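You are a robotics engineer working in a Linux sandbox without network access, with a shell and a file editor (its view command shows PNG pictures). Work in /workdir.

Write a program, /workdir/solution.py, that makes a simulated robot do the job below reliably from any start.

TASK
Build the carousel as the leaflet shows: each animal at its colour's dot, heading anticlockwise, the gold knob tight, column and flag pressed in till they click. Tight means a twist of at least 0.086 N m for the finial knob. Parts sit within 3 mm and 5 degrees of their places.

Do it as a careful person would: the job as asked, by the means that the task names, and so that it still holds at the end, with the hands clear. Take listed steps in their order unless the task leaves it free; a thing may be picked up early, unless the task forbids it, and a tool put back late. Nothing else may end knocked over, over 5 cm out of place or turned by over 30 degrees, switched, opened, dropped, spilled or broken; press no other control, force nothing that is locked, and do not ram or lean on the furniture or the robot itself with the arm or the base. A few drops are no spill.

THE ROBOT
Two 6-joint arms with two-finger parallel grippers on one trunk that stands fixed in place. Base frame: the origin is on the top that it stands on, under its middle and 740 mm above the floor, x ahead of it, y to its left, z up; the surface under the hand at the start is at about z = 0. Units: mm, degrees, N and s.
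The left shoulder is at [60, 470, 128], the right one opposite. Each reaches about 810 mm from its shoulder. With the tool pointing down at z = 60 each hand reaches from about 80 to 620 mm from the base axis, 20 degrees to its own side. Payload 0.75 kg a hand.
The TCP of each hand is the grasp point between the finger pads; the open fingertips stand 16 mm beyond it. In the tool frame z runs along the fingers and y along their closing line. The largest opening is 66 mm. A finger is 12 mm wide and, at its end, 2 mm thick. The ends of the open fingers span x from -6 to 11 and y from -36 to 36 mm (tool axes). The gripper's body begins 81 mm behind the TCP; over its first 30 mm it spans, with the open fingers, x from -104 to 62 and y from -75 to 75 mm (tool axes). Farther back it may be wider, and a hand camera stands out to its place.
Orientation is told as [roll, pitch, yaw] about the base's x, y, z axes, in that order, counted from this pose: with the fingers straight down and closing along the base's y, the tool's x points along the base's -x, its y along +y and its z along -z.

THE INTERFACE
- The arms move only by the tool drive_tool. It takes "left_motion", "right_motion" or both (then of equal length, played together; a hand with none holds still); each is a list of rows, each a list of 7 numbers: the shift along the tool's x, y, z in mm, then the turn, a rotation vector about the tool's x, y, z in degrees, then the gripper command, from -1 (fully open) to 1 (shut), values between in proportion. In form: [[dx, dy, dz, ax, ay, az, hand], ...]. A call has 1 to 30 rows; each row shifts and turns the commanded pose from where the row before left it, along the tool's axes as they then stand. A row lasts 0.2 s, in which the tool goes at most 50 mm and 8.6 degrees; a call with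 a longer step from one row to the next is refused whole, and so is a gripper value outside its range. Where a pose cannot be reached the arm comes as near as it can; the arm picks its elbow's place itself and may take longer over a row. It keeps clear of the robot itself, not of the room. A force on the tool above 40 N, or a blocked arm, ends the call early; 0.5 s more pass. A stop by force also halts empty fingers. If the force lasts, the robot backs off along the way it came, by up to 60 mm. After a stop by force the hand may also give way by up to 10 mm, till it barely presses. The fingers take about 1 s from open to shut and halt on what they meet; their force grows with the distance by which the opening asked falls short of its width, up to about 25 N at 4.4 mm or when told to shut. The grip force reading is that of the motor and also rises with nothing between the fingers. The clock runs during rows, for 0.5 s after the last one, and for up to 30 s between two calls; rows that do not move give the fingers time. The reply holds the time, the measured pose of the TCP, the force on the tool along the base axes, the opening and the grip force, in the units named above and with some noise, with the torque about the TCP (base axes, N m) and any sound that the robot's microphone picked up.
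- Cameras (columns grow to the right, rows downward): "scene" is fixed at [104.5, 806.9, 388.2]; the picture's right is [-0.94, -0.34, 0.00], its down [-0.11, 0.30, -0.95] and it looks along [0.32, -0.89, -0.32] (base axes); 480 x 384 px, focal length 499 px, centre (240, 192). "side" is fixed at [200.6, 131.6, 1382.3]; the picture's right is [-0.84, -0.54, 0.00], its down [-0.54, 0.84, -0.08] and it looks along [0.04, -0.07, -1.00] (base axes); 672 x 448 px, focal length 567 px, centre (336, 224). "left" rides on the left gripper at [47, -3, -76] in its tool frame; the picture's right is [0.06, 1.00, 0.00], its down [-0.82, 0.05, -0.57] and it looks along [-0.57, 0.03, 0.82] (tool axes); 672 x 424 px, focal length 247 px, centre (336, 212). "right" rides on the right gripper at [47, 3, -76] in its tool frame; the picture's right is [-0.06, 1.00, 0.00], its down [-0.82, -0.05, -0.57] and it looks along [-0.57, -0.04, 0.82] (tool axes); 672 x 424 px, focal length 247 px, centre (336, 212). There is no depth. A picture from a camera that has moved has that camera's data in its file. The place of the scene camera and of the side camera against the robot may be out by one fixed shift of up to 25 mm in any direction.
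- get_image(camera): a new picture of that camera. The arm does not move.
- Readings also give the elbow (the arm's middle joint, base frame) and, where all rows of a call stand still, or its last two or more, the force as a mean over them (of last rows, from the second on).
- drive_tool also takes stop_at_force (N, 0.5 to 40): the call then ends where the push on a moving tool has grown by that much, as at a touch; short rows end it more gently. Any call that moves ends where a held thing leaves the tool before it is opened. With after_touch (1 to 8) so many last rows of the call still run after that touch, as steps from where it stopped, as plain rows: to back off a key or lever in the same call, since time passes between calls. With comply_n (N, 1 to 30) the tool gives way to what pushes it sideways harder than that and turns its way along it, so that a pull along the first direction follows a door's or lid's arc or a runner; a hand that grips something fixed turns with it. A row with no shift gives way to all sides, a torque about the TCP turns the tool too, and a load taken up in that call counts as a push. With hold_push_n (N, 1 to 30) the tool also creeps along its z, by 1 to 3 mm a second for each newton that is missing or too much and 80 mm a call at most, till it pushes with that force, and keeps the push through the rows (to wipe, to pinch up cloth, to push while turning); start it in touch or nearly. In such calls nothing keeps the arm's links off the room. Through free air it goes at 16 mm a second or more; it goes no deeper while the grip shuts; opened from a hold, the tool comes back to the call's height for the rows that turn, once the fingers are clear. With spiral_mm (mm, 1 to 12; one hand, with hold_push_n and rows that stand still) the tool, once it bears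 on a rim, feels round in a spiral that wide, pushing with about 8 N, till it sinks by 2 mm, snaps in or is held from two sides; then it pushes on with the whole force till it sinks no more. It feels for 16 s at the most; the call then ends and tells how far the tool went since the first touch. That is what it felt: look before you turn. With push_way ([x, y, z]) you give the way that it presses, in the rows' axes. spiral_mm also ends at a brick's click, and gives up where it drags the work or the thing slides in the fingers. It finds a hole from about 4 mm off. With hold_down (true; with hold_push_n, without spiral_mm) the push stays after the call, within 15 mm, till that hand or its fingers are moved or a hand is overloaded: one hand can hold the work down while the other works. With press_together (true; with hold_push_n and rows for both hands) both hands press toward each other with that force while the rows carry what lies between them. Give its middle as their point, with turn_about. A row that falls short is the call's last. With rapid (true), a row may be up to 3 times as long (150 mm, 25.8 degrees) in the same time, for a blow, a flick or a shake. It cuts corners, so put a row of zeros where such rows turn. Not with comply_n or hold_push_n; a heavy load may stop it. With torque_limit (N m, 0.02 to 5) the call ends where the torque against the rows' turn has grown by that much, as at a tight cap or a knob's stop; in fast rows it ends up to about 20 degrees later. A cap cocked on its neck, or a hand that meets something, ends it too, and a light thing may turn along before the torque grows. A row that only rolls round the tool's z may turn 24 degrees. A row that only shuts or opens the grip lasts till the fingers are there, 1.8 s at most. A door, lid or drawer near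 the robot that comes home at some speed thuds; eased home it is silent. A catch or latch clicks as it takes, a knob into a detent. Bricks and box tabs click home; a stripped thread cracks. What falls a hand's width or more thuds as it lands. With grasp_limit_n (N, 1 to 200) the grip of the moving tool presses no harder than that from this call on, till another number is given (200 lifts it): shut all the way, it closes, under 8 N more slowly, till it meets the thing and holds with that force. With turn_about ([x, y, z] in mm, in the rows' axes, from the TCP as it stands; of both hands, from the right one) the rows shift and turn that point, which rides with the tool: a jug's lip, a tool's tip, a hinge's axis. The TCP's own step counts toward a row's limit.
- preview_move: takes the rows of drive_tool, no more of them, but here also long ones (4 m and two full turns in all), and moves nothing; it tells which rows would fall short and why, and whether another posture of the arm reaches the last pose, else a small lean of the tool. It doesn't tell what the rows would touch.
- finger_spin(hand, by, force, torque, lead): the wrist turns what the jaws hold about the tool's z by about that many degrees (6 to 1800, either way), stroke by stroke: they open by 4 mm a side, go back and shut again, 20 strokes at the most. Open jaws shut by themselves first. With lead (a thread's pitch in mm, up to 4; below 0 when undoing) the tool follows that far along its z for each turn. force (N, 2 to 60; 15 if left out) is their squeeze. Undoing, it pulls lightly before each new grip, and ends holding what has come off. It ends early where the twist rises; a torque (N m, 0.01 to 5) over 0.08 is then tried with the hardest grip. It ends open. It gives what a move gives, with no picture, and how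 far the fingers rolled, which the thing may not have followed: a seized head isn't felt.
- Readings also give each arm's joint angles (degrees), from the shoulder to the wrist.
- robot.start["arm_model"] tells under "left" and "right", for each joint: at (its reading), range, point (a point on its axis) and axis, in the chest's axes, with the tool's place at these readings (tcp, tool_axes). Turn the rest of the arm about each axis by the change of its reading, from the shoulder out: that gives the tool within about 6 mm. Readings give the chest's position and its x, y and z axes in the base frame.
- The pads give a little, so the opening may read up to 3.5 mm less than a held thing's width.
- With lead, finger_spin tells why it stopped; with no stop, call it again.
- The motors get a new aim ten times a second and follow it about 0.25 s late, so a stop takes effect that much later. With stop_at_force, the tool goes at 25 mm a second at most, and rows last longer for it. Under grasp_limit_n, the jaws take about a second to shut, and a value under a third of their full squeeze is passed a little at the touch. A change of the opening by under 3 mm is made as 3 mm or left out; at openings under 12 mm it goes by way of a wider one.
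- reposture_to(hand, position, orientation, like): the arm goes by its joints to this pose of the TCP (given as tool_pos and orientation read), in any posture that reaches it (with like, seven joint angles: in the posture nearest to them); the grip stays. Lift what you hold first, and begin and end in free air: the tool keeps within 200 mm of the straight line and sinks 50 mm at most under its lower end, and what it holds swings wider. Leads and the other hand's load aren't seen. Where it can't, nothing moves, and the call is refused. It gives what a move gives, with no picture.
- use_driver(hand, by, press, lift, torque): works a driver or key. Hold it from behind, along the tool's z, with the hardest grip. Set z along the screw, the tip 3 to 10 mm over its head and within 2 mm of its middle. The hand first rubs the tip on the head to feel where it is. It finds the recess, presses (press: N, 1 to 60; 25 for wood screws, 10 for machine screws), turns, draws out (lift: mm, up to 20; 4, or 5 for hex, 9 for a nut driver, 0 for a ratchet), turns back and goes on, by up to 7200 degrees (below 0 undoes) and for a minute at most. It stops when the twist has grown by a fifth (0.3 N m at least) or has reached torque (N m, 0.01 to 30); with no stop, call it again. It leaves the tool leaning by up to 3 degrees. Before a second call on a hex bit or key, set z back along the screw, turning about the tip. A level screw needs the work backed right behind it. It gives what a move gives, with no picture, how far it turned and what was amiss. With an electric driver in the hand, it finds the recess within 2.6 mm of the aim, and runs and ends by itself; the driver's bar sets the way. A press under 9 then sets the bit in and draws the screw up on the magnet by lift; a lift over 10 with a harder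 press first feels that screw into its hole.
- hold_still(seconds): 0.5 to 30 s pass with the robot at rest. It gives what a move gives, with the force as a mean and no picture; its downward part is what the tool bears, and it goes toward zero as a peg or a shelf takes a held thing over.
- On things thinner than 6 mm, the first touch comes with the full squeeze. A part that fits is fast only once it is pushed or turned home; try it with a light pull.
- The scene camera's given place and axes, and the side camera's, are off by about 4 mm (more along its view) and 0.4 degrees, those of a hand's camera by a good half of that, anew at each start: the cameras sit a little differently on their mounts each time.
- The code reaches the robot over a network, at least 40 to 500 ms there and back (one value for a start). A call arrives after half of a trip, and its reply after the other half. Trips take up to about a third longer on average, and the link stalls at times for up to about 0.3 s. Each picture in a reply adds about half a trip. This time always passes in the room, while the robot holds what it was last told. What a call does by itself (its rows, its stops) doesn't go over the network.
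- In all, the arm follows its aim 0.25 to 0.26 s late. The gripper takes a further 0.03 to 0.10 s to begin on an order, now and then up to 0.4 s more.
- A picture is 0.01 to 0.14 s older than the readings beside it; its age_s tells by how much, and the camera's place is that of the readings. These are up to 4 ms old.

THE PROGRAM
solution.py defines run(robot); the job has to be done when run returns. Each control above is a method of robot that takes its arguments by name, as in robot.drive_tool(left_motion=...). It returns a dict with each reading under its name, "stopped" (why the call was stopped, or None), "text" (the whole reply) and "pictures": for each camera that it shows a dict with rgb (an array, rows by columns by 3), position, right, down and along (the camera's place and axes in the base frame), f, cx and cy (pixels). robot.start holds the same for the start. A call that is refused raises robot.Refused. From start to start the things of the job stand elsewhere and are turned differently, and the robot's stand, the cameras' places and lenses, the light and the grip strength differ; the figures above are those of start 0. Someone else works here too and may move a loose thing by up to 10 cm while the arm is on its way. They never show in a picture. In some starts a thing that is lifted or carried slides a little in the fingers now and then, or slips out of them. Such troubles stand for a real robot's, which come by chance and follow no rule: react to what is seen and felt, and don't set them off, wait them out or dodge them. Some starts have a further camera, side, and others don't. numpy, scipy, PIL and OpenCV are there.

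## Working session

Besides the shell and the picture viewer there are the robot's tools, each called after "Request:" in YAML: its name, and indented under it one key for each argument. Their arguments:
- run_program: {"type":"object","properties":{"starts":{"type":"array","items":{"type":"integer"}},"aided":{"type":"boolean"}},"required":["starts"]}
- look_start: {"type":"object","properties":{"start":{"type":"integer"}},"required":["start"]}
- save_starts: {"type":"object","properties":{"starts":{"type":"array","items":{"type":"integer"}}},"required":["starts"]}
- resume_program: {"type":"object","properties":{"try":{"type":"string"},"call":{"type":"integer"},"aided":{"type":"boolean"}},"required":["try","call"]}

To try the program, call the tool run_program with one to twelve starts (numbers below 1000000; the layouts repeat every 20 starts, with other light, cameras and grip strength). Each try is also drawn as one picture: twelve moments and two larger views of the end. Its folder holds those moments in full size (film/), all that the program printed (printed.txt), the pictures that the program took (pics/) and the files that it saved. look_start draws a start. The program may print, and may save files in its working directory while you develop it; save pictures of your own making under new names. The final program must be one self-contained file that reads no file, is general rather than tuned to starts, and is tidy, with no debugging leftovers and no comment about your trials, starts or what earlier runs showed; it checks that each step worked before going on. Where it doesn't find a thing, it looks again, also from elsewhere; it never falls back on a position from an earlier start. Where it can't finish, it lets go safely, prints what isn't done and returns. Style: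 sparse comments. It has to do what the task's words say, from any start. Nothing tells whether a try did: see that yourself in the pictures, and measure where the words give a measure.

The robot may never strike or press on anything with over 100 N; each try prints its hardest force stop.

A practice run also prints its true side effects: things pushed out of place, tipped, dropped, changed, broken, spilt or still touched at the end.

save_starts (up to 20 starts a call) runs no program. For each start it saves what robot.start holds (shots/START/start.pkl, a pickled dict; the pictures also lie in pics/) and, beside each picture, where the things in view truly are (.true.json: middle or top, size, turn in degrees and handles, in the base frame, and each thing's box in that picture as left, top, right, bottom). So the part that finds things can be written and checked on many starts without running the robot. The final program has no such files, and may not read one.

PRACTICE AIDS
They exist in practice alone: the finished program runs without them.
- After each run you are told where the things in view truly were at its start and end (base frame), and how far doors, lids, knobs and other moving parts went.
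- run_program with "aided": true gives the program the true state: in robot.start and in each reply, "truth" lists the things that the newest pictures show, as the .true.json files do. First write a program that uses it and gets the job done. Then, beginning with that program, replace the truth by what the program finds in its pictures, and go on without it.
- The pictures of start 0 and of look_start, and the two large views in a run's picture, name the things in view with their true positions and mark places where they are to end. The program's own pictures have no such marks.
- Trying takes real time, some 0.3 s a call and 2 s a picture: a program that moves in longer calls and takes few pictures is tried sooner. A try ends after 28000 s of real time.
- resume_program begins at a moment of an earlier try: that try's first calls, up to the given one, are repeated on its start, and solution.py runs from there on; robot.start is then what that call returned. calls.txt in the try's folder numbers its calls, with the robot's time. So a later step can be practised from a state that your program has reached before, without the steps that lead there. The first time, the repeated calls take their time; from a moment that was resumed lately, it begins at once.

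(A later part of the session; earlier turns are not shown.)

```bash
cd /workdir/dev; cat world.py sight.py
```

```text
from kit import *


# ---------------------------------------------------------------- estimate

def skew(v):
    return np.array([[0, -v[2], v[1]], [v[2], 0, -v[0]], [-v[1], v[0], 0]])


def twists_at(p, R):
    """Twists, taken at the base's origin, of shifts along and turns about the axes R at p."""
    return np.block([[R, skew(p) @ R], [np.zeros((3, 3)), R]])


class Belief:
    """One Gaussian over the errors of the arms, the cameras and the things' poses."""

    def __init__(self):
        self.P = np.zeros((0, 0))
        self.nodes = []

    def add(self, node, cov):
        n = len(self.P)
        node.cols = slice(n, n + len(cov))
        self.P = np.pad(self.P, (0, len(cov)))
        self.nodes.append(node)
        self.loosen(node, cov)

    def loosen(self, node, cov, keep=1.0):
        self.P[node.cols] *= keep
        self.P[:, node.cols] *= keep
        self.P[node.cols, node.cols] += cov

    def step(self, dx):
        for node in self.nodes:
            node.shift(dx[node.cols])

    def slope(self, thing, other):
        """How the thing, seen from the other, is nudged by each unknown."""
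        J = np.zeros((6, len(self.P)))
        thing.add_twists(J, 1)
        if other:
            other.add_twists(J, -1)
        J[:3] -= skew(thing.T[:3, 3]) @ J[3:]
        return J

    def doubt(self, thing, other, loose=()):
        """The covariance of the thing as seen from the other, with the play of these things added."""
        G = self.slope(thing, other)
        return G @ self.P @ G.T + sum(G[:, node.cols] @ node.play @ G[:, node.cols].T for node in loose)

    def update(self, thing, other, T, info):
        """Takes in that the thing is at T as seen from the other, with that information matrix."""
        start = other.T
        seen, total = inv(start) @ T, np.zeros(len(self.P))
        for _ in range(3):
            turn = np.kron(np.eye(2), other.T[:3, :3] @ start[:3, :3].T)
            G, L = self.slope(thing, other), turn @ info @ turn.T
            K = self.P @ G.T @ np.linalg.solve(np.eye(6) + L @ G @ self.P @ G.T, L)
            dx = K @ (between(thing.T, other.T @ seen) + G @ total) - total
            self.step(dx)
            total += dx
        self.P -= K @ G @ self.P
        self.P = (self.P + self.P.T) / 2


class Node:
    """A frame with an uncertain pose in its parent's frame."""

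    def __init__(self, belief, cov, local=None, parent=None):
        self.belief, self.parent = belief, parent
        self.local = np.eye(4) if local is None else local
        belief.add(self, cov)

    @property
    def T(self):
        return self.parent.T @ self.local if self.parent else self.local

    def shift(self, d):
        self.local = nudge(self.local, d)

    def add_twists(self, J, sign):
        if self.parent:
            self.parent.add_twists(J, sign)
        J[:, self.cols] += sign * twists_at(self.T[:3, 3], self.parent.T[:3, :3] if self.parent else np.eye(3))


class Tool:
    """A hand's true pose: its reading, put right for joint offsets, sag and the arm's seat."""

    def __init__(self, belief, chain):
        self.chain, self.x = chain, np.zeros(14)
        self.read = self.known = None
        belief.add(self, np.diag(np.r_[np.radians([2.5] * 6 + [1.0] * 5), 1.0, 1.0, 1.0] ** 2))

    def model(self, read):
        q = self.chain.joints(read)
        points, axes, _ = self.chain.frames(q)
        lever = np.cross(axes, apply(read, [-10, 0, -120]) - points)[:, 2] / 1000
        gains = np.c_[np.eye(6), np.diag(lever)[:, 1:5], np.eye(6)[1] * np.sin(q[1]) * 0.3]
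        bent = self.chain.frames(q + gains @ self.x[:11])
        T = pose(self.x[11:]) @ bent[2] @ inv(self.chain.tool(q)) @ read
        return T, np.c_[np.r_[np.cross(bent[0], bent[1]).T, bent[1].T] @ gains, np.eye(6)[:, :3]]

    def reading_for(self, T):
        read = T
        for _ in range(3):
            read = read @ inv(self.model(read)[0]) @ T
        return read

    def set(self, read):
        self.read, self.known = read, None

    @property
    def T(self):
        self.known = self.known or self.model(self.read)
        return self.known[0]

    def shift(self, d):
        self.x, self.known = self.x + d, None

    def add_twists(self, J, sign):
        self.known = self.known or self.model(self.read)
        J[:, self.cols] += sign * self.known[1]


class Thing(Node):
    def __init__(self, belief, name, kind):
        super().__init__(belief, spread(1, 1))
        self.name, self.kind, self.pieces = name, kind, kind.pieces + kind.holder
        self.found = self.missed = self.built = False
        self.play = spread(1, 1)

    def put(self, T, play, parent=None, pivot=None):
        """Sets the pose anew; play is how it may come to differ, in the parent's axes and about the pivot."""
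        self.parent, self.found = parent, True
        self.local = inv(parent.T) @ T if parent else T
        lever = np.eye(6) if pivot is None else twists_at(pivot - self.local[:3, 3], np.eye(3))
        self.play = lever @ play @ lever.T
        self.belief.loosen(self, self.play, 0)

    @property
    def middle(self):
        return apply(self.T, self.kind.middle)


# ---------------------------------------------------------------- pictures

GAMMA = 2.2


def picture_pose(picture):
    U, _, V = np.linalg.svd(np.c_[picture['right'], picture['down'], picture['along']])
    return pose(picture['position'], U @ V)


class View:
    def __init__(self, picture, node):
        self.rgb = np.asarray(picture['rgb'], np.float32)
        self.light = 255 * (self.rgb / 255) ** GAMMA
        self.soft = cv2.GaussianBlur(np.log(self.rgb + 12), (0, 0), 1.2)
        self.f, self.centre = picture['f'], np.array([picture['cx'], picture['cy']]) - 0.5
        self.corner = np.array(self.rgb.shape[1::-1]) - 1
        self.node, self.covered = node, None

    def project(self, X):
        Y = apply(inv(self.node.T), X)
        return Y[..., :2] / np.maximum(Y[..., 2:], 1) * self.f + self.centre

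    def shows(self, uv, border=4):
        return (uv > border).all(-1) & (uv < self.corner - border).all(-1)

    def cover(self, bodies):
        """Marks what these bodies take up of the picture."""
        grid = np.stack(np.meshgrid(*[np.arange(0, n + 4, 4) for n in self.corner]), -1)
        who = cast(bodies, self.node.T[:3, 3], self.rays(grid.reshape(-1, 2)))[2]
        self.covered = (who >= 0).reshape(grid.shape[:2])

    def free(self, uv):
        cell = np.clip(uv / 4 + 0.5, 0, self.corner // 4).astype(int)
        return self.shows(uv) & ~self.covered[cell[..., 1], cell[..., 0]]

    def rays(self, uv):
        return unit(np.c_[(uv - self.centre) / self.f, np.ones(len(uv))]) @ self.node.T[:3, :3].T

    def slopes(self, X, n, origin):
        """Pixels that the points move along n as their body is nudged about the origin."""
        C = self.node.T
        Y = apply(inv(C), X)
        g = np.c_[n, -(n * Y[:, :2]).sum(1) / Y[:, 2]] * (self.f / Y[:, 2:]) @ C[:3, :3].T
        return np.c_[g, np.cross(X - origin, g)]


class Prospect(View):
    """What a camera would take in from another pose."""

    def __init__(self, view, T):
        self.f, self.centre, self.corner = view.f, view.centre, view.corner
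        self.node, self.T = self, T


def sample(image, uv):
    flat = uv.reshape(-1, uv.shape[-2], 2).astype(np.float32)
    out = cv2.remap(image, flat, None, cv2.INTER_LINEAR, borderMode=cv2.BORDER_REPLICATE)
    return out.reshape(uv.shape[:-1] + (3,))


def cast(bodies, eye, D):
    """Depth, paint and number of the body that each ray meets first."""
    depth, paint, who = np.full(len(D), np.inf), np.full(len(D), ANY), np.full(len(D), -1)
    for i, (pieces, T) in enumerate(bodies):
        o, rays = apply(inv(T), eye), D @ T[:3, :3]
        m = np.array([piece.middle for piece in pieces]) - o
        near = np.maximum(m @ rays.T, 0) ** 2 > ((m * m).sum(1) - [piece.size ** 2 for piece in pieces])[:, None]
        for j in np.flatnonzero(near.any(1)):
            k = np.flatnonzero(near[j])
            t = pieces[j].hit(o, rays[k])
            nearer = t < depth[k]
            k = k[nearer]
            depth[k], who[k] = t[nearer], i
            paint[k] = pieces[j].paint_at(o + rays[k] * depth[k, None])
    return depth, paint, who


def edge_weight(count):
    """What one of so many border points tells, in pixels to the power of -2."""
    return 1 / (0.3 ** 2 * (2 + count / 40))


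class Edges:
    """Points on those colour borders of a body that a view should show."""

    def __init__(self, view, pieces, T, others, side=1.5, gap=3.5, border=4):
        eye = view.node.T[:3, 3]
        o = apply(inv(T), eye)
        curves = [p.curves(o, max(1.0, gap * norm(p.middle - o) / view.f)) for p in pieces if p.paint not in VAGUE]
        X, way = np.vstack([c[0] for c in curves]), np.vstack([c[1] for c in curves])
        uv = view.project(apply(T, X))
        k = view.shows(uv, border)
        X, uv = X[k], uv[k]
        W = apply(T, X)
        n = unit(view.project(apply(T, X + 0.1 * way[k])) - uv)[:, ::-1] * [-1, 1]
        across = np.array([-side, side, 0, -side - 3, side + 3])
        rays = view.rays((uv[:, None] + across[:, None] * n[:, None]).reshape(-1, 2))
        depth, paint, who = [a.reshape(-1, 5) for a in cast([(pieces, T)] + others, eye, rays)]
        nearer = np.linalg.norm(W - eye, axis=1)[:, None] - depth
        k = (who[:, :2] == 0).any(1) & (nearer[:, 2] < 2.5) & ~((who != 0) & (nearer > 4))[:, :2].any(1)
        k &= ~((paint == HAND) & (who != 0)).any(1)
        self.weights, size = contrast(paint[:, 0], paint[:, 1])
        k &= size > 0.2
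        self.X, self.n, self.weights = X[k], n[k], self.weights[k] / size[k, None]
        self.backed = (who[k, :2] >= 0).all(1)

    def __len__(self):
        return len(self.X)

    def strength(self, view, uv, k, side):
        step = sample(view.soft, uv + side * self.n[k]) - sample(view.soft, uv - side * self.n[k])
        return np.clip((step * self.weights[k]).sum(-1), -0.4, 0.7)

    def few(self, count):
        return np.linspace(0, len(self) - 1, min(count, len(self))).astype(int)

    def match(self, view, uv, span):
        """Offsets along the normals to the borders that the picture shows, and where there is one."""
        s = np.arange(-span - 3, span + 3.1, 0.5)
        line = uv[:, None] + s[:, None] * self.n[:, None]
        along = (self.n[:, ::-1] * [-1, 1])[:, None]
        C = sum(sample(view.light, line + j * along) for j in (-1, 0, 1)) / 3
        level = (np.log(255 * (C / 255) ** (1 / GAMMA) + 12) * self.weights[:, None]).sum(-1)
        step, s = level[:, 9:-3] - level[:, 3:-9], s[6:-6]
        peak = np.pad((step[:, 1:-1] >= step[:, :-2]) & (step[:, 1:-1] > step[:, 2:]), ((0, 0), (1, 1)))
        score = (peak & (step > 0.25)) * np.minimum(step, 0.7) * np.exp(-0.5 * (s / (0.8 * span)) ** 2)
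        j, rows = score.argmax(1), np.arange(len(uv))
        window = C[rows[:, None], j[:, None] + np.arange(2, 11)]
        window = window - window[:, :1]
        mix = (window * window[:, -1:]).sum(-1) / np.maximum((window[:, -1:] ** 2).sum(-1), 0.01)
        return s[j] + 2.25 - 0.5 * np.clip(mix, -0.1, 1.1).sum(1), score[rows, j] > 0


class Fit:
    """A body's pose in one view, found from a guess and its covariance."""
    FLOOR = spread(0.12, 0.08)

    def __init__(self, view, pieces, guess, doubt, others, rng):
        self.T, self.quality = guess, 0.0
        edges = Edges(view, pieces, self.T, others)
        self.count = len(edges)
        if self.count < 12:
            return
        prior = np.linalg.inv(doubt)
        self.grope(view, edges, doubt, rng)
        for i, span in enumerate((6, 5, 4, 3, 2.5, 2, 2)):
            if i in (2, 5) and apart(drawn, self.T, 0.5, 1) > 1 or i == 0:
                edges, drawn = Edges(view, pieces, self.T, others), self.T
            self.count = len(edges)
            if self.count < 12:
                return
            W = apply(self.T, edges.X)
            offset, found = edges.match(view, view.project(W), span)
            J, d = view.slopes(W, edges.n, self.T[:3, 3]), np.zeros(6)
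            for scale in (span / 2, span / 4, span / 4):
                w = found / (1 + ((offset - J @ d) / scale) ** 2) ** 2 * edge_weight(self.count)
                info, pull = J.T @ (w[:, None] * J), J.T @ (w * offset)
                d = np.linalg.solve(info + prior, pull + prior @ between(self.T, guess))
            origin, self.T = self.T, nudge(self.T, d)
        self.edges, self.good = edges, found & (abs(offset - J @ d) < 0.9)
        self.quality = self.good.mean()
        self.seen = nudge(origin, np.linalg.solve(info + 0.01 * prior, pull + 0.01 * prior @ d))
        self.info = np.linalg.solve(np.eye(6) + info @ self.FLOOR, info)

    @property
    def merit(self):
        return self.quality * self.count / (self.count + 8)

    def grope(self, view, edges, doubt, rng):
        """Tries random poses within the doubt, ever closer round the best so far."""
        k = edges.few(90)
        root, guess = np.linalg.cholesky(doubt), self.T
        arm = edges.X[k] @ guess[:3, :3].T
        blur = np.sqrt(np.mean((view.slopes(arm + guess[:3, 3], edges.n[k], guess[:3, 3]) @ root) ** 2) * 6)
        best, scale = np.zeros(6), 1.3
        while blur * scale > 1.5:
            z = best + scale * np.r_[np.zeros((1, 6)), rng.normal(size=(int(min(2500, 150 * blur * scale)), 6))]
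            d = z @ root.T
            X = guess[:3, 3] + d[:, None, :3] + arm @ Rotation.from_rotvec(d[:, 3:]).as_matrix().transpose(0, 2, 1)
            uv = view.project(X)
            score = (edges.strength(view, uv, k, np.clip(0.4 * blur * scale, 2, 3.5)) * view.shows(uv)).mean(1)
            best, scale = z[np.argmax(score - 0.003 * (z * z).sum(1))], scale * 0.45
        self.T = nudge(guess, root @ best)


def scan(view, pieces, rests, centre, reach, keep):
    """The likeliest poses within reach of a centre, for the given ways to rest."""
    hits, count = [], int(np.ceil(reach / 60))
    tile = 2 * reach / count
    shifts = np.array([(x, y, 0) for x, y in itertools.product(np.arange(-tile / 2, tile / 2, 3.5), repeat=2)])
    for ij in itertools.product(np.arange(count) - (count - 1) / 2, repeat=2):
        middle = centre + tile * np.r_[ij, 0]
        near = shifts[on_table(middle + shifts) & view.shows(view.project(middle + shifts), -40)]
        for rest in rests if len(near) else []:
            T = pose(middle) @ rest
            edges = Edges(view, pieces, T, [], side=2, gap=5, border=-120)
            if len(edges) < 10:
                continue
            k = edges.few(50)
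            uv = view.project(apply(T, edges.X[k]) + near[:, None])
            free = view.free(uv)
            score = (edges.strength(view, uv, k, 2.5) * free).sum(1) / (0.5 * free.sum(1) + 0.5 * len(k) + 6)
            for _ in range(2):
                hits.append((score.max(), pose(near[score.argmax()]) @ T))
                score[np.linalg.norm(near - near[score.argmax()], axis=1) < 25] = -1
    best = []
    for _, T in sorted(hits, key=lambda hit: -hit[0])[:200]:
        if len(best) < keep and all(apart(T, B, 12, 20) > 1 for B in best):
            best.append(T)
    return best


def on_table(X):
    return (X[..., 0] > 60) & (X[..., 0] < 500) & (abs(X[..., 1]) < 620)
from motion import *


# ---------------------------------------------------------------- looking

STANDING = spread([2.5, 2.5, 0.3], [0.3, 0.3, 2.5])
LYING = spread([2.5, 2.5, 1.5], 3)
MOVED = spread([40, 40, 2.0], [0.3, 0.3, 20])
FALLEN = spread([40, 40, 6.0], [8, 8, 20])
GRIPPED = spread([2.0, 0.5, 2.0], [1.2, 4.0, 1.2])
SEATED = spread([0.3, 0.3, 1.0], [0.7, 0.7, 0.8])
PEG_TURNS = np.arange(-45, 45, 1.0)


def in_sight(view, X, bodies, spare=0.0):
    eye = view.node.T[:3, 3]
    depth = cast(bodies, eye, unit(X - eye).reshape(-1, 3))[0].reshape(X.shape[:-1])
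    return view.shows(view.project(X)) & (depth > np.linalg.norm(X - eye, axis=-1) - spare)


def miscount(view, T, bodies):
    """By how many stripes a pole at T has to be shifted along itself for its first and last stripe to be right."""
    front = 5.2 * unit(apply(inv(T), view.node.T[:3, 3]) * [1, 1, 0])
    X = apply(T, STRIPES[:, None] * UP + front)
    shade, shown = sample(view.soft, view.project(X)[None])[0], in_sight(view, X, bodies)
    redness = shade[:, 0] - shade[:, 1]
    red, white = shown & (redness > max(0.45, 0.6 * np.median(redness[2:5]))), shown & (redness < 0.28)
    return int(red[6] or white[1]) - int(red[0] or white[5])


def fitted(rig, view, thing, guess, doubt):
    others = rig.screens(thing)
    fit = Fit(view, thing.pieces, guess, doubt, others, rig.rng)
    fit.slip = miscount(view, fit.T, others + [(thing.pieces, fit.T)]) if thing.kind is POLE and fit.quality else 0
    fit.quality *= not fit.slip
    return fit


def see(rig, view, thing, *carriers):
    """Fits a thing near where it is believed to be and takes that in; None if too little of it would show."""
    belief, camera, loose = rig.belief, view.node, (thing, *carriers)
    doubt = belief.doubt(thing, camera, loose)
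    fit = fitted(rig, view, thing, thing.T, doubt)
    if fit.count < 25:
        return None
    for twin in () if thing.built else thing.kind.twins:
        turned = fitted(rig, view, thing, fit.T @ twin, doubt)
        if turned.merit > max(fit.merit + 0.15, 0.55):
            thing.local, fit = thing.local @ twin, turned
    if fit.quality < 0.45:
        return False
    away = between(thing.T, fit.seen)
    fit.shock = away @ np.linalg.solve(np.eye(6) + fit.info @ belief.doubt(thing, camera), fit.info @ away)
    for node in loose if fit.shock > 40 else ():
        belief.loosen(node, node.play)
    belief.update(thing, camera, fit.seen, fit.info)
    return True


def see_slid(rig, view, part):
    """Looks for a held part that has slid or swung in the fingers."""
    held = part.local
    for slide in (0, -12, 12):
        part.local = held @ pose(UP * slide)
        rig.belief.loosen(part, 6 * part.play, 0)
        if see(rig, view, part):
            return True
    part.local = held
    return False


def spot(rig, view, thing, regions, play, least=0.45):
    """Searches regions (rests, centre, reach) for a thing and takes in the best match, if that is good enough."""
    belief, camera, kind = rig.belief, view.node, thing.kind
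    eye, before = camera.T[:3, 3], (thing.T, thing.play, thing.parent)
    thing.found = False
    view.cover(rig.screens(thing))

    def trial(T):
        thing.put(T, play)
        ray, pinned = unit(thing.middle - eye), np.zeros((6, 6))
        pinned[:3, :3], pinned[5, 5] = (np.eye(3) - np.outer(ray, ray)) / 3 ** 2, np.radians(0.5 * kind.step) ** -2
        fit = fitted(rig, view, thing, T, np.linalg.inv(np.linalg.inv(belief.doubt(thing, camera)) + pinned))
        taken = any(norm(apply(fit.T, kind.middle) - t.middle) < 18 for t in rig.things if t.found and t is not thing)
        return fit.merit * (not taken) * (fit.count >= 20), T, fit

    def restriped(T, slip):
        shift, ray = T[:3, 2] * slip * (STRIPES[1] - STRIPES[0]), apply(T, kind.middle) - eye
        return pose(shift - ray * shift[2] / ray[2]) @ T

    trials = [trial(T) for region in regions for T in scan(view, thing.pieces, *region, 6)]
    trials += [trial(restriped(T, fit.slip)) for _, T, fit in trials if fit.slip]
    if trials:
        trials += [trial(max(trials, key=lambda t: t[0])[1] @ twin) for twin in kind.twins]
        merit, T, fit = max(trials, key=lambda t: t[0])
        if merit > least:
            thing.put(T, play)
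            belief.update(thing, camera, fit.seen, fit.info)
            return True
    thing.put(*before)
    thing.found = False
    return False


def orient(rig, view, plinth):
    """Turns the plinth's estimate by the quarter turns that the dots' colours call for."""
    spots = apply(plinth.T, [[[*polar(76, 90 * k + side), DECK] for side in (0, -20, 20)] for k in range(4)])
    shown = in_sight(view, spots, rig.screens(plinth)).all(1)
    shades = sample(view.soft, view.project(spots))
    steps, due = shades[:, 0] - shades[:, 1:].mean(1), SHADES[list(DOTS)] - SHADES[WOOD]
    rig.votes += [np.linalg.norm(steps - np.roll(due, k, 0), axis=1) @ shown for k in range(4)]
    turns = int(rig.votes.argmin())
    plinth.local, rig.votes = plinth.local @ pose(R=rz(90 * turns)), np.roll(rig.votes, -turns)


def peg_marks(rig, view, column, T):
    """For each of the peg's possible turns from T, how clearly the picture shows its three upright edges."""
    eye = apply(inv(T), view.node.T[:3, 3])
    facing, around = np.degrees(np.arctan2(eye[1], eye[0])), np.arange(-135, 136.0)
    X = apply(T, [[[*polar(15, facing + a), z] for z in range(2, 15)] for a in around])
    uv, shown = view.project(X), in_sight(view, X, rig.screens(column) + [(COLUMN.pieces[1:], T)], 1)
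    across = 0.9 * unit(uv[:, -1:] - uv[:, :1])[..., ::-1] * [-1, 1]
    shade = cv2.GaussianBlur(np.log(view.rgb + 12), (0, 0), 0.5)
    steps = sample(shade, uv + across) - sample(shade, uv - across)
    size = [norm(np.median(step[k], 0)) if k.sum() > 3 else 0 for step, k in zip(steps, shown)]
    near = wrap(PEG_TURNS + 45 - facing, 90)
    corners = [np.tanh(np.interp(near + a, around, size) / full) for a, full in ((0, 0.2), (-90, 0.3), (90, 0.3))]
    return 2 * corners[0] * np.cos(np.radians(2 * near)) + corners[1] + corners[2]


def aim(hand, target, heading, down, far, high=14, roll=0):
    """The tool pose from which the camera sees the target that many degrees off its axis, away from the fingers."""
    along = (leaning([0, 0, 0], heading, 0) @ hand.mount)[:3, 2]
    sight = np.r_[polar(np.cos(np.radians(down)), heading), -np.sin(np.radians(down))]
    T = leaning([0, 0, 0], heading, np.degrees(np.arcsin(-along[2])) - down + high)
    T = pose(R=rot(sight * np.radians(roll))) @ T
    return pose(target - far * sight - (T @ hand.camera.local)[:3, 3]) @ T


def foresee(view, thing, others, origin):
    """The information that a view should give on a thing's pose about an origin; the room is a poor backdrop."""
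    edges = Edges(view, thing.pieces, thing.T, others, gap=7)
    X, eye = apply(thing.T, edges.X), view.node.T[:3, 3]
    clear = edges.backed | on_table(eye + (X - eye) * eye[2] / np.maximum(eye[2] - X[:, 2:], 1))
    J = view.slopes(X, edges.n, origin)
    return J.T @ (J * np.where(clear, 2, 0.6)[:, None]) * edge_weight(2 * len(X)) * (len(X) > 14)


def bearing(hand, point):
    d = point - hand.chain.shoulder
    return np.degrees(np.arctan2(d[1], d[0]))


def park(hand):
    T = leaning([215, 330 * hand.side, 270], -40 * hand.side, 10)
    if apart(hand.T, T, 30, 15) > 1 and not hand.travel(T, None if hand.held else WIDEST):
        raise Trouble(f'the {hand.name} arm finds no way out')


def overlook(hand, point, turn, down, far, high=14):
    """Takes the camera to about that view of a point, or to the nearest that it can."""
    space, tries = Space(hand), 0
    for swing, lower, farther in sorted(itertools.product((0, -15, 15, -30, 30), (0, -10, 10, -20), (0, 30, 60, 100)),
                                        key=lambda way: abs(way[0]) / 15 + abs(way[1]) / 10 + way[2] / 30):
        T = aim(hand, point, bearing(hand, point) + hand.side * turn + swing, down + lower, far + farther, high)
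        if tries < 3 and hand.room(T) > 3 and space.gap(T, WIDEST) > 15:
            tries += 1
            if hand.travel(T, WIDEST, 15):
                return True
    return False
```

```bash
cd /workdir/dev; cat devlog.py x9.py xm.py build.py brief.sh ins.py cl.py kin.py; ls ../runs
```

```text
from task import *
import pickle,time
np.set_printoptions(suppress=True,linewidth=170,precision=2)
LOG=[]; CALLS=[]; OUT=open('out.txt','w',buffering=1)
def say(*a): print(*a,file=OUT)
KINDS=[PLINTH,COLUMN,POLE,CANOPY,KNOB,FLAG,*ANIMALS.values()]
class Saver(pickle.Pickler):
    def persistent_id(s,o):
        if o is s.robot: return 'robot'
        if isinstance(o,Kind): return 'k%d'%KINDS.index(o)
        if isinstance(o,Grip): return ('g',o.T,o.width,o.cost,o.final)
        if isinstance(o,(Cone,Plate)):
            for i,k in enumerate(KINDS):
                for j,p in enumerate(k.pieces+k.holder):
                    if p is o: return ('p',i,j)
        if isinstance(o,View): return ('v',o.f,o.centre,o.corner)
        if isinstance(o,type) and o.__name__ in globals() and o.__module__==Rig.__module__: return ('c',o.__name__)
class Loader(pickle.Unpickler):
    def persistent_load(s,i):
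        if isinstance(i,str): return s.robot if i=='robot' else KINDS[int(i[1:])]
        if i[0]=='c': return globals()[i[1]]
        if i[0]=='g': return Grip(*i[1:])
        if i[0]=='p': return (KINDS[i[1]].pieces+KINDS[i[1]].holder)[i[2]]
        v=View.__new__(View); v.f,v.centre,v.corner=i[1:]; return v
def checkpoint(rig,tag):
    say('== checkpoint',rig.n,tag,'t=%.0f'%rig.time,'real %.0f'%(time.time()-T0))
    with open('cp%d.pkl'%rig.n,'wb') as f: s=Saver(f); s.robot=rig.robot; s.dump(rig)
def restore(robot,path):
    s=Loader(open(path,'rb')); s.robot=robot; return s.load()
T0=time.time()
import builtins; builtins.say,builtins.checkpoint=say,checkpoint
def finish():
    pickle.dump(LOG,open('log.pkl','wb')); pickle.dump(CALLS,open('calls.pkl','wb'))
_call=Rig.call
def call(self,control,**k):
    r=_call(self,control,**k)
    self.n=getattr(self,'n',0)+1
    if 'time' in r: self.time=r['time']; self.last={a:b for a,b in r.items() if a!='pictures'}
    if 'truth' in r: self.truth=r['truth']
    ex=[l for l in r['text'].split('\n') if not l.startswith(('left_','right_','chest','time','left joints','right joints','taken','stops so far'))]
    if ex: say('   #%d'%self.n,ex)
    if control=='get_image': LOG.append(dict(n=self.n,tag=getattr(self,'tag',''),rep=dict(r,pictures={a:dict(b,rgb=None) for a,b in r['pictures'].items()}),last=getattr(self,'last',None),fits=[]))
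    return r
Rig.call=call
_drive=Hand.drive
def drive(self,*a,**k):
    r=_drive(self,*a,**k); l=self.rig.last
    CALLS.append((self.rig.n,self.name,self.chain.joints(self.command),self.q,self.force,np.array(l[self.name+'_wrist_torque']),r)); return r
Hand.drive=drive
_fit=Fit.__init__
def fit_init(self,*a,**k):
    _fit(self,*a,**k); Fit.last=self; Fit.all.append(self)
Fit.__init__=fit_init; Fit.all=[]
def state(rig,view): LOG[-1].update(cam=view.node.T,tools={x.name:(x.T,x.opening) for x in rig.hands},things={t.name+(str(i) if t.name=='pole' else ''):t.T for i,t in enumerate(rig.things) if t.found})
_see=see
def see(rig,view,thing,*a,**k):
    T0=thing.T; Fit.all=[]; r=_see(rig,view,thing,*a,**k); f=([x for x in Fit.all if hasattr(x,'shock')] or Fit.all or [Fit.last])[0]; d=between(T0,thing.T); Fit.all=[]
    if r is False or r and (thing.kind is PLINTH or not thing.built or f.shock>20): say('     see #%d'%LOG[-1]['n'],[h.name for h in rig.hands if h.camera is view.node][0][0],thing.name,r,f.count,round(f.quality,2),d[:3],np.degrees(d[3:]),'chi %.0f'%getattr(f,'shock',-1))
    if hasattr(f,'good'): LOG[-1]['fits'].append((thing.name,view.project(apply(thing.T if r else f.T,f.edges.X)),f.good))
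    state(rig,view)
    return r
_spot=spot
def spot(rig,view,thing,*a,**k):
    Fit.all=[]; t0=time.time(); r=_spot(rig,view,thing,*a,**k)
    say('     spot #%d'%LOG[-1]['n'],thing.name,r,thing.middle,'yaw %.0f tilt %.0f'%(yaw_of(thing.T),tilt_of(thing.T)),[(f.count,round(float(f.quality),2)) for f in Fit.all],'%.1fs'%(time.time()-t0))
    if Fit.all:
        f=max(Fit.all,key=lambda f:f.quality*f.count/(f.count+8))
        if hasattr(f,'good'): LOG[-1]['fits'].append((thing.name,view.project(apply(thing.T if r else f.T,f.edges.X)),f.good))
    Fit.all=[]; state(rig,view); return r
_orient=orient
def orient(rig,view,p):
    _orient(rig,view,p); say('     votes',rig.votes,round(yaw_of(p.T),1))
LAY={0: [298, 32, 169], 1: [322, 47, -22], 2: [363, 27, -28], 3: [346, 40, 75], 4: [290, 69, 105], 5: [253, 78, -15], 6: [294, 52, 73], 7: [315, 77, -168], 8: [353, 15, 86], 9: [340, 36, 36], 10: [248, -52, -15], 11: [200, 91, -99], 12: [318, 13, 178], 13: [319, -36, -175], 14: [349, 41, 152], 15: [271, 34, 20], 16: [322, 4, -164], 17: [352, -12, 29], 18: [323, 30, -17], 19: [275, 33, -79]}
def layout_of(robot):
    p=[t for t in robot.start['truth'] if 'plinth' in t['name']][0]['centre']
    return min(LAY,key=lambda n:np.hypot(LAY[n][0]-p[0],LAY[n][1]-p[1]))

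def truth(rig,name):
    for t in getattr(rig,'truth',[]):
        if name in t['name']: say('   TRUE',name,t['centre'],'yaw',t['yaw'],'tilt',t['tilt'])
from devlog import *
_sq=square_up
def square_up(rig,hand,column,hands):
    _sq(rig,hand,column,hands); say('   squared yaw',wrap(yaw_of(column.T),90)); truth(rig,'column')
def run(robot):
    try: work(robot)
    except Exception:
        import traceback; say('CRASH',traceback.format_exc()); print('CRASH')
    finally: finish()
def work(robot):
    n=layout_of(robot)
    rig=Rig(robot); lay_out(rig); survey(rig); checkpoint(rig,'survey'); P=in_order(rig)
    parts=P[:5] if n in(2,11) else P[:1]+P[9:]
    build(rig,parts)
from devlog import *
def run(robot):
    rig=Rig(robot); lay_out(rig); survey(rig); checkpoint(rig,'survey'); build(rig,in_order(rig))
"python3 build.py [dev files...] : joins the modules into ../solution.py"
import sys,re
def body(f):
    s=open(f).read()
    return re.sub(r'^from (geom|kin|kit|world|motion|sight|plan|task|devlog) import \*\n+','',s,flags=re.M).strip('\n')
open('../solution.py','w').write('\n\n\n'.join(body(f+'.py') for f in sys.argv[1:])+'\n')
sed -n '/checkpoint.*survey/,$p' /workdir/runs/$1/out.txt | grep -v "see #.* True\|^   \. \|^   p \|misfit\|checkpoint\|opening\|miss \|vantage\|votes" | sed "s/the force on the tool changed.*//; s/stopped in row//; s/the commanded pose is now the measured one/CMD=/" | cut -c1-${2:-170}
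"ins.py RUN.. : one line per insertion attempt"
import sys,re
for run in sys.argv[1:]:
    L=open('/workdir/runs/%s/out.txt'%run).read().splitlines()
    for i,l in enumerate(L):
        if l.startswith('== checkpoint') and 'hover' in l:
            mis=[x for x in L[max(0,i-3):i] if 'misfit' in x][-1][10:]
            j=i+1; S=[]
            while j<len(L) and not L[j].startswith(('==','   BLOCKED','TROUBLE')):
                m=re.match(r'   \. *(\S+) r *(\S+) t *(\S+) F (\S+)',L[j])
                if m: S.append(m.groups())
                j+=1
            res='BLOCKED' if j<len(L) and 'BLOCKED' in L[j] else 'in'
            if res=='in' and len(sys.argv)>2 and 0: continue
            k=[s for s in S if -3.5<float(s[0])<3]
            print(run,l.split()[2],l.split()[4],res,mis,' | '.join('%s %s,%s F%.0f'%(a,b,c,float(d)) for a,b,c,d in (k if res=='in' else S[-6:])[:7]))
"cl.py RUN n0 n1: tool position, joints, lag per drive call"
from off import *
import glob
run=sorted(glob.glob('../runs/%s*'%sys.argv[1]),key=len)[0]; S=pickle.load(open('../shots/0/start.pkl','rb'))
C={h:Chain(S['arm_model'][h],np.array([0,0,128.])) for h in('left','right')}
np.set_printoptions(precision=1,floatmode='fixed',sign=' ')
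for n,h,c,q,F,t,ok in pickle.load(open(run+'/calls.pkl','rb')):
    if int(sys.argv[2])<=n<=int(sys.argv[3]): print(n,h[0],C[h].tool(q)[:3,3],'q',np.degrees(q),'lag',np.degrees(c-q),'F',F)
from geom import *


# ---------------------------------------------------------------- arms

class Chain:
    """An arm's geometry. Joints: azimuth, shoulder, elbow, forearm roll, wrist pitch, wrist roll (radians)."""
    LOW = np.radians([-170, -85, 14, -150, 15, -166])
    HIGH = np.radians([170, 78, 140, 150, 121, 166])

    def __init__(self, model, chest):
        point = np.array(model['point'], float) + chest
        self.shoulder = point[1]
        self.upper = norm(point[3] - point[1])
        self.fore = norm(point[5] - point[3])
        self.hand = norm(np.array(model['tcp']) + chest - point[5])

    def joints(self, T):
        """The joint angles for a tool pose; beyond reach the elbow's angle comes out as zero."""
        d = T[:3, 3] - self.hand * T[:3, 2] - self.shoulder
        far = min(norm(d), self.upper + self.fore)
        azimuth = np.arctan2(d[1], d[0])
        elbow = np.arccos(np.clip((far ** 2 - self.upper ** 2 - self.fore ** 2) / (2 * self.upper * self.fore), -1, 1))
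        shoulder = np.arctan2(norm(d[:2]), d[2]) - np.arctan2(self.fore * np.sin(elbow),
                                                              self.upper + self.fore * np.cos(elbow))
        W = (rot(UP * azimuth) @ rot([0, shoulder + elbow, 0])).T @ T[:3, :3]
        return np.array([azimuth, shoulder, elbow, np.arctan2(W[1, 2], W[0, 2]),
                         np.arccos(np.clip(W[2, 2], -1, 1)), np.arctan2(W[2, 1], -W[2, 0])])

    def frames(self, q):
        """A point on each joint's axis, the axes and the tool's pose."""
        R, p, points, axes = np.eye(3), self.shoulder, [], []
        for angle, k, length in zip(q, (2, 1, 1, 2, 1, 2), (0, self.upper, self.fore, 0, 0, self.hand)):
            points.append(p)
            axes.append(R[:, k])
            R = R @ rot(np.eye(3)[k] * angle)
            p = p + length * R[:, 2]
        return np.array(points), np.array(axes), pose(p, R)

    def tool(self, q):
        return self.frames(q)[2]

    def room(self, q):
        """Degrees left to the nearest joint limit."""
        return np.degrees(min((q - self.LOW).min(), (self.HIGH - q).min()))
002_start0
003_start0
004_start0
005_start0
005_start25
006_start0
007_start0
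008_start1
008_start10
008_start11
008_start7
009_start0
010_start0
011_start0
012_start0
012_start1
012_start7
013_start0
013_start1
013_start10
013_start11
013_start4
013_start7
014_start0
014_start1
014_start2
014_start3
015_start0
015_start1
015_start2
015_start3
016_start10
016_start11
016_start17
016_start2
016_start3
016_start5
```

```bash
cd /workdir/dev; cat geom.py; sed -n '/plan flag/,$p' ../runs/016_start3/out.txt | cut -c1-200 | head -120
```

```text
import functools
import itertools

import cv2
import numpy as np
from scipy.sparse.csgraph import dijkstra
from scipy.spatial import ConvexHull, cKDTree
from scipy.spatial.transform import Rotation

UP = np.array([0.0, 0.0, 1.0])
DOWN_POSE = np.diag([-1.0, 1.0, -1.0])


# ---------------------------------------------------------------- poses

def rot(vec):
    return cv2.Rodrigues(np.asarray(vec, float))[0]


def rotvec(R):
    return Rotation.from_matrix(R).as_rotvec()


def rz(deg):
    return rot(UP * np.radians(deg))


def pose(p=(0, 0, 0), R=None):
    T = np.eye(4)
    T[:3, 3] = p
    if R is not None:
        T[:3, :3] = R
    return T


def inv(T):
    return pose(-T[:3, :3].T @ T[:3, 3], T[:3, :3].T)


def apply(T, X):
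    return np.asarray(X, float) @ T[:3, :3].T + T[:3, 3]


def nudge(T, d):
    """T shifted by d[:3] and turned about its own origin by d[3:], in the outer axes."""
    return pose(T[:3, 3] + d[:3], rot(d[3:]) @ T[:3, :3])


def between(A, B):
    """The nudge that takes A to B."""
    return np.r_[B[:3, 3] - A[:3, 3], rotvec(B[:3, :3] @ A[:3, :3].T)]


def blend(A, B, share):
    return nudge(A, between(A, B) * share)


def above(T, by):
    return pose(UP * by) @ T


def behind(T, by):
    return T @ pose(-UP * by)


def leaning(p, heading, lean):
    """A tool pose whose camera faces the heading, with the fingers swung that way by the lean."""
    return pose(p, rz(heading) @ rot([0, -np.radians(lean), 0]) @ DOWN_POSE)


def yaw_of(T):
    return np.degrees(np.arctan2(T[1, 0] - T[0, 1], T[0, 0] + T[1, 1]))


def turned_like(T, other):
    """T turned about its own z till it matches the other pose best."""
    return T @ pose(R=rz(yaw_of(inv(T) @ other)))


def tilt_of(T):
    return np.degrees(np.arccos(np.clip(T[2, 2], -1, 1)))


def wrap(deg, period=360.0):
    return (deg + period / 2) % period - period / 2


def polar(r, deg):
    a = np.radians(deg)
    return np.stack([r * np.cos(a), r * np.sin(a)], -1)


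def unit(v):
    return v / np.maximum(np.linalg.norm(v, axis=-1, keepdims=True), 1e-9)


def norm(v):
    return float(np.linalg.norm(v))


def apart(A, B, mm, deg):
    """How far two poses differ, in steps of that shift or that turn."""
    d = between(A, B)
    return max(norm(d[:3]) / mm, np.degrees(norm(d[3:])) / deg)


def spread(mm, deg):
    """The covariance of a nudge with these standard deviations."""
    return np.diag(np.r_[np.broadcast_to(mm, 3), np.radians(np.broadcast_to(deg, 3))] ** 2)


# ---------------------------------------------------------------- solids

def slab(o, D, lo, hi):
    with np.errstate(divide='ignore', invalid='ignore'):
        a, b = (lo - o) / D, (hi - o) / D
    return np.minimum(a, b), np.maximum(a, b)


class Cone:
    """A frustum along z, perhaps with painted sectors: (count, first middle, width, paint)."""

    def __init__(self, r0, r1, z0, z1, paint, at=(0, 0), sectors=None):
        self.r0, self.r1, self.z0, self.z1 = r0, r1, z0, z1
        self.paint, self.sectors = paint, sectors
        self.at = np.array([at[0], at[1], 0.0])
        self.slope = (r1 - r0) / (z1 - z0)
        self.middle = self.at + UP * (z0 + z1) / 2
        self.size = np.hypot(max(r0, r1), (z1 - z0) / 2)

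    def hit(self, o, D):
        o = o - self.at
        ta, tb = slab(o[2], D[:, 2], self.z0, self.z1)
        r, dr = self.r0 + self.slope * (o[2] - self.z0), self.slope * D[:, 2]
        a = D[:, 0] ** 2 + D[:, 1] ** 2 - dr ** 2
        b = D[:, :2] @ o[:2] - r * dr
        c = o[:2] @ o[:2] - r * r
        with np.errstate(divide='ignore', invalid='ignore'):
            t = (-b - np.sqrt(b * b - a * c)) / a
            t = np.where(a * ta * ta + 2 * b * ta + c <= 0, ta, t)
            return np.where((t >= ta) & (t <= tb) & (t > 0), t, np.inf)

    def paint_at(self, X):
        if not self.sectors:
            return self.paint
        count, first, width, paint = self.sectors
        off = wrap(np.degrees(np.arctan2(X[:, 1], X[:, 0])) - first, 360 / count)
        return np.where(abs(off) < width / 2, paint, self.paint)

    def points(self):
        n = int(np.hypot(self.z1 - self.z0, self.r1 - self.r0) / 4) + 2
        rings = zip(np.linspace(self.r0, self.r1, n), np.linspace(self.z0, self.z1, n))
        return self.at + [[*polar(r, a), z] for r, z in rings for a in np.arange(0, 360, 360 / max(6, int(1.5 * r)))]

    def curves(self, o, step):
        out = []
        for r, z in [(self.r0, self.z0), (self.r1, self.z1)][int(self.z1 - self.z0 < 0.3):]:
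            a = np.linspace(0, 360, max(12, int(6.3 * r / step)), endpoint=False)
            out.append((np.c_[polar(r, a), z + 0 * a], np.c_[polar(1, a + 90), 0 * a]))
        n = int(np.hypot(self.z1 - self.z0, self.r1 - self.r0) / step + 0.5)
        if n:
            z = self.z0 + (np.arange(n) + 0.5) / n * (self.z1 - self.z0)
            r = self.r0 + self.slope * (z - self.z0)
            o = o - self.at
            c = (self.r0 + self.slope * (o[2] - self.z0)) / max(norm(o[:2]), 1e-6)
            sides = []
            if abs(c) < 1:
                sides = list(np.degrees(np.arctan2(o[1], o[0]) + np.arccos(c) * np.array([1, -1])))
            if self.sectors:
                count, first, width, _ = self.sectors
                sides += [first + k * 360 / count + s * width / 2 for k in range(count) for s in (1, -1)]
            for a in sides:
                out.append((np.c_[polar(r, a), z], np.tile(unit(np.r_[polar(self.slope, a), 1]), (n, 1))))
        return np.vstack([x for x, _ in out]) + self.at, np.vstack([t for _, t in out])


class Plate:
    """A polygon (further loops are holes) drawn out from lo to hi; axes names its u, v and depth."""
    FINE = 4

    def __init__(self, loops, lo, hi, paint, axes='xyz'):
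        self.loops = [np.array(loop, float).reshape(-1, 2) for loop in loops]
        self.paint = paint
        self.M = np.eye(3)[['xyz'.index(a) for a in axes]]
        self.lo = np.r_[self.loops[0].min(0), lo]
        self.hi = np.r_[self.loops[0].max(0), hi]
        self.middle = (self.lo + self.hi) / 2 @ self.M
        self.size = norm(self.hi - self.lo) / 2
        w, h = ((self.hi - self.lo)[:2] * self.FINE + 2).astype(int)
        self.mask = np.zeros((h, w), np.uint8)
        cv2.fillPoly(self.mask, [np.rint((p - self.lo[:2]) * self.FINE).astype(np.int32) for p in self.loops], 1)

    def hit(self, o, D):
        o, D = self.M @ o, D @ self.M.T
        ta, tb = slab(o, D, self.lo, self.hi)
        ta, tb = ta.max(1), tb.min(1)
        out = np.full(len(D), np.inf)
        k = np.flatnonzero((ta <= tb) & (ta > 0))
        t = ta[k, None] + (tb - ta)[k, None] * np.linspace(0, 1, 12)
        uv = np.rint((o[:2] - self.lo[:2] + t[..., None] * D[k, None, :2]) * self.FINE).astype(int)
        out[k] = np.where(self.mask[uv[..., 1], uv[..., 0]], t, np.inf).min(1)
        return out

    def paint_at(self, X):
        return self.paint

    def points(self):
        loop = self.loops[0]
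        rim = np.vstack([np.linspace(a, b, int(norm(b - a) / 4) + 2)[1:] for a, b in zip(loop, np.roll(loop, -1, 0))])
        inner = np.argwhere(self.mask[::28, ::28])[:, ::-1] * 28 / self.FINE + self.lo[:2]
        depths = np.linspace(self.lo[2], self.hi[2], int((self.hi[2] - self.lo[2]) / 6) + 2)
        return np.array([[*p, w] for p in np.vstack([rim, inner]) for w in depths]) @ self.M

    def curves(self, o, step):
        X, T = [], []
        o, depth = self.M @ o, self.hi[2] - self.lo[2]
        for loop in self.loops:
            side = np.roll(loop, -1, 0) - loop
            length = np.linalg.norm(side, axis=1)
            ends = np.cumsum(length)
            s = np.linspace(0, ends[-1], max(12, int(ends[-1] / step)), endpoint=False) + step / 3
            k = np.searchsorted(ends, s % ends[-1])
            along = s % ends[-1] - (ends - length)[k]
            way = unit(side)
            sharp = (way * np.roll(way, 1, 0)).sum(1) < 0.7
            keep = ~(sharp[k] & (along < 1) | np.roll(sharp, -1)[k] & (length[k] - along < 1))
            P = (loop[k] + way[k] * along[:, None])[keep]
            for w in [self.lo[2], self.hi[2]][int(depth < 0.3):]:
                X.append(np.c_[P, np.full(len(P), w)])
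                T.append(np.c_[way[k][keep], np.zeros(len(P))])
            facing = side[:, 0] * (o[1] - loop[:, 1]) > side[:, 1] * (o[0] - loop[:, 0])
            n = int(depth / step)
            for corner in loop[facing != np.roll(facing, 1)] if n else []:
                X.append(np.c_[np.tile(corner, (n, 1)), self.lo[2] + (np.arange(n) + 0.5) / n * depth])
                T.append(np.tile(UP, (n, 1)))
        return np.vstack(X) @ self.M, np.vstack(T) @ self.M


def rect(x0, x1, y0, y1):
    return np.array([[x0, y0], [x1, y0], [x1, y1], [x0, y1]], float)


def block(x0, x1, y0, y1, z0, z1, paint):
    return Plate([rect(x0, x1, y0, y1)], z0, z1, paint)


def oval(u, v, a, b=None):
    return polar(1.003, np.linspace(0, 360, 32, endpoint=False)) * [a, b or a] + [u, v]


def bar(u0, v0, u1, v1, r):
    half = np.degrees(np.arctan2(v1 - v0, u1 - u0)) + np.linspace(-90, 90, 9)
    return np.vstack([polar(r, half) + [u1, v1], polar(r, half + 180) + [u0, v0]])
plan flag right fetch True [343.1   37.44 181.38] lean 20 t=779
     see #530 r flag True 99 0.58 [-0.36  0.03  0.33] [-0.01 -0.04 -0.14] chi 2
     see #532 r flag True 106 0.6 [ 0.03  0.02 -0.16] [ 0.01 -0.03  0.22] chi 2
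   miss [0.04 0.53 0.3 ]
   opening 14.5
     see #540 r flag True 97 0.56 [-0.06 -1.59 -1.13] [-0.89  0.43 -0.  ] chi 1
plan flag right held True [343.01  37.38 181.39] lean 19 t=816
     see #543 r flag True 87 0.7 [-1.19 -1.68  1.68] [-2.04  1.73 -0.09] chi 5
   vantage 70 [-60.  30. 244.  14. -14.] 0.66
     see #546 l plinth True 87 0.83 [-0.15 -0.04  0.  ] [0.   0.01 0.2 ] chi 14
     see #546 l flag False 78 0.35 [0. 0. 0.] [0. 0. 0.] chi -1
     see #547 r flag True 86 0.62 [-0.09 -0.06  0.13] [0.04 0.07 0.02] chi 1
   misfit [1.08 0.71 6.76] [-1.08  0.5  -0.  ]
     see #549 l plinth True 91 0.84 [-0.05 -0.   -0.  ] [0.   0.01 0.1 ] chi 11
     see #549 l flag False 73 0.37 [0. 0. 0.] [0. 0. 0.] chi -1
     see #550 r flag True 87 0.69 [-0.01 -0.01  0.01] [0.04 0.01 1.4 ] chi 1
   misfit [ 0.1  -0.05  8.68] [-0.54  0.06 -0.  ]
== checkpoint 550 hover flag t=835 real 1136
   .   1.1 r -0.0 t  0.1 F 1.9
   .   1.5 r -0.7 t -0.3 F 1.9
   .   0.3 r -0.8 t -0.4 F 3.2
   .  -1.8 r -0.8 t -0.4 F 3.7
   .  -2.8 r -0.5 t -0.2 F 4.4
   .  -4.5 r  0.0 t -0.2 F 3.2
   .  -4.5 r -0.1 t -0.3 F 3.2
   .  -5.7 r -0.3 t -0.4 F 3.6
   .  -5.7 r  0.2 t -0.3 F 4.3
   .  -5.7 r  0.0 t -0.3 F 5.0
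   .  -5.8 r  0.5 t -0.2 F 7.1
== checkpoint 559 in flag t=844 real 1146
   p   1.8 [0.47 0.36] [-0.33  0.51 -0.02] [ 5.8 10.2  7.1]
   p   1.5 [0.58 0.32] [-0.55  0.55  0.01] [ 6.7 11.5  6.6]
   p   1.5 [0.77 0.75] [-0.46  0.49  0.02] [1.2 3.5 2.9]
   p   1.6 [1.25 1.72] [-0.16  0.4  -0.01] [1.8 2.5 2.7]
   p   1.8 [1.54 2.48] [0.03 0.16 0.08] [-2.4 -4.1  0. ]
   p   1.4 [1.46 2.36] [ 0.31 -0.15  0.08] [-3.4 -2.7  4.1]
   p   1.1 [1.15 2.21] [ 0.53 -0.18  0.14] [-4.  -7.   6.3]
   p   1.0 [0.87 1.65] [ 0.7  -0.29  0.07] [-4.9 -7.7  9.2]
   p   0.7 [0.68 1.36] [ 0.7  -0.29  0.08] [-1.1 -1.8 16.9]
   p   0.4 [0.69 1.26] [ 0.64 -0.37  0.14] [-2.8 -2.5 17.8]
   p  -0.1 [0.62 1.15] [ 0.54 -0.53  0.16] [-0.6 -0.1 25.8]
   p  -0.2 [0.62 1.13] [ 0.46 -0.47  0.15] [-1.8 -3.4 26.2]
   p  -0.3 [0.62 1.14] [ 0.45 -0.47  0.15] [-3.3 -4.6 26.7]
   p  -0.3 [0.62 1.14] [ 0.45 -0.47  0.15] [-4.4 -6.3 27.8]
   p  -0.4 [0.62 1.04] [ 0.45 -0.47  0.15] [-2.2 -3.9 33.9]
   P  -0.4 [-2.1 -4.  35. ]
TROUBLE the flag does not click
plan flag right held True [342.95  37.2  181.4 ] lean 22 t=860
     see #579 r flag True 103 0.62 [0.62 0.84 0.53] [ 2.04 -1.39  0.86] chi 2
   vantage 70 [-10.  37. 182.  19. -98.] 0.81
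     see #582 l plinth True 38 0.92 [-0.87 -0.89  0.  ] [-0.    0.    0.53] chi 4
     see #582 l flag True 28 0.61 [-0.32 -0.6   0.19] [-1.37  0.95 -0.01] chi 9
     see #583 r canopy True 415 0.96 [ 0.11 -0.77  0.  ] [ 0.01  0.01 -0.19] chi 22
     see #583 r flag True 83 0.81 [-0.14 -0.19  0.26] [-0.35  0.24 -0.16] chi 16
   misfit [ 1.43 -0.48 22.31] [-1.41  1.16  0.  ]
     see #585 l plinth True 39 0.92 [-0.04  0.   -0.  ] [0.  0.  0.1] chi 7
     see #585 l flag True 28 0.64 [-0.01  0.06  0.07] [ 0.29 -0.16 -0.04] chi 5
     see #586 r flag True 79 0.81 [-0.02 -0.06  0.07] [-0.12  0.04 -0.  ] chi 5
   misfit [ 0.54 -0.66 11.09] [-0.11  0.01 -0.  ]
== checkpoint 586 hover flag t=877 real 1192
   .   3.5 r  0.3 t  0.8 F 3.4
   .   3.2 r -0.2 t -0.8 F 2.7
   .   1.8 r -0.2 t -0.7 F 2.1
   .   0.0 r  0.1 t -0.8 F 3.1
   .   0.2 r -0.2 t -0.8 F 2.9
   .  -0.6 r -0.5 t -0.6 F 3.0
   .  -3.6 r  0.0 t -0.5 F 3.4
   .  -3.6 r -0.0 t -0.5 F 3.4
   .  -5.3 r -0.2 t -0.1 F 4.4
   .  -6.0 r -0.3 t -0.0 F 4.1
   .  -6.1 r -0.2 t -0.1 F 4.0
   .  -6.2 r -0.2 t -0.1 F 5.1
== checkpoint 596 in flag t=886 real 1201
   p   1.4 [-0.02 -0.16] [-0.44  0.38 -0.19] [4.2 9.1 5.1]
   p   1.7 [0.27 0.29] [-0.74  0.48 -0.17] [2.6 3.9 3.7]
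   p   1.7 [0.47 0.52] [-0.66  0.42 -0.16] [3.7 7.6 5.7]
   p   1.5 [1.2  2.63] [-0.15  0.28 -0.15] [-1.6 -1.7 -1. ]
   p   1.6 [1.06 3.44] [0.3  0.07 0.14] [-3.8 -4.6 -0.4]
   p   1.5 [1.07 3.34] [ 0.25 -0.01  0.1 ] [-2.4 -3.2  4.1]
   p   1.1 [0.77 2.71] [ 0.54 -0.1   0.18] [-5.2 -8.4  7.1]
   p   1.1 [0.68 2.53] [ 0.62 -0.16  0.19] [ -6.2 -11.2   9. ]
   p   1.1 [0.66 2.54] [ 0.67 -0.08  0.23] [ -6.7 -11.5  11.9]
   p   1.0 [0.68 2.45] [ 0.62 -0.16  0.19] [ -7.1 -13.3  13.5]
   p   1.0 [0.67 2.47] [ 0.7  -0.22  0.2 ] [ -7.9 -15.3  14. ]
   p   1.3 [0.48 2.05] [ 0.54 -0.1   0.19] [ -4.8 -10.6  18.8]
   p   1.1 [0.48 2.07] [ 0.62 -0.16  0.2 ] [ -9.7 -16.8  18.9]
   p   1.1 [0.38 1.97] [ 0.62 -0.16  0.2 ] [ -5.6 -12.7  28.3]
   p   1.0 [0.38 1.88] [ 0.62 -0.16  0.2 ] [ -7.5 -16.   28.1]
   P   0.9 [ -9.  -17.6  31.4]
TROUBLE the flag does not click
plan flag right held True [342.14  35.45 181.38] lean 21 t=902
     see #616 r flag True 85 0.76 [-0.39 -0.34  0.01] [-1.61  1.32  0.24] chi 1
   vantage 70 [-59.  34. 239.  13. -33.] 0.78
     see #619 l plinth True 96 0.92 [-0.08 -2.2   0.  ] [-0.   -0.   -0.06] chi 10
     see #619 l flag True 64 0.61 [-0.34 -0.44  0.1 ] [-1.47  1.29  0.08] chi 17
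     see #620 r flag True 87 0.84 [ 0.12  0.13 -0.05] [ 0.24 -0.28  0.06] chi 4
   misfit [-0.13  2.2  18.04] [-1.13  1.    0.  ]
     see #622 l plinth True 99 0.94 [-0.07 -0.03  0.  ] [0.   0.   0.07] chi 6
     see #622 l flag True 68 0.57 [ 0.03  0.06 -0.04] [ 0.12 -0.03  0.18] chi 7
     see #623 r flag True 91 0.8 [ 0.05 -0.02 -0.07] [-0.42  0.14  0.14] chi 14
   misfit [ 0.2  -0.09 13.28] [-0.12 -0.    0.  ]
== checkpoint 623 hover flag t=918 real 1247
   .   5.7 r -0.0 t  0.2 F 2.7
   .   5.2 r -0.7 t -0.2 F 3.1
   .   3.3 r -0.3 t -0.1 F 2.5
   .   2.4 r -0.1 t -0.1 F 2.8
   .   1.4 r -0.3 t  0.1 F 2.1
   .   0.5 r -0.4 t -0.0 F 3.2
   .  -0.8 r -0.3 t -0.1 F 2.1
   .  -2.2 r  0.2 t -0.1 F 3.2
   .  -3.5 r  0.3 t -0.2 F 2.2
   .  -3.5 r  0.3 t -0.3 F 2.2
   .  -4.5 r  0.1 t -0.2 F 2.5
   .  -5.4 r  0.2 t -0.3 F 3.9
   .  -5.5 r  0.3 t -0.3 F 4.0
   .  -5.4 r  0.4 t -0.3 F 6.0
== checkpoint 635 in flag t=929 real 1259
   p   2.2 [0.43 0.17] [-0.5   0.44 -0.08] [3.1 8.1 6. ]
   p   2.2 [0.54 0.25] [-0.63  0.43 -0.14] [3.6 8.2 6.4]
   p   2.0 [0.73 0.8 ] [-0.47  0.31 -0.12] [2.3 3.1 2.1]
```

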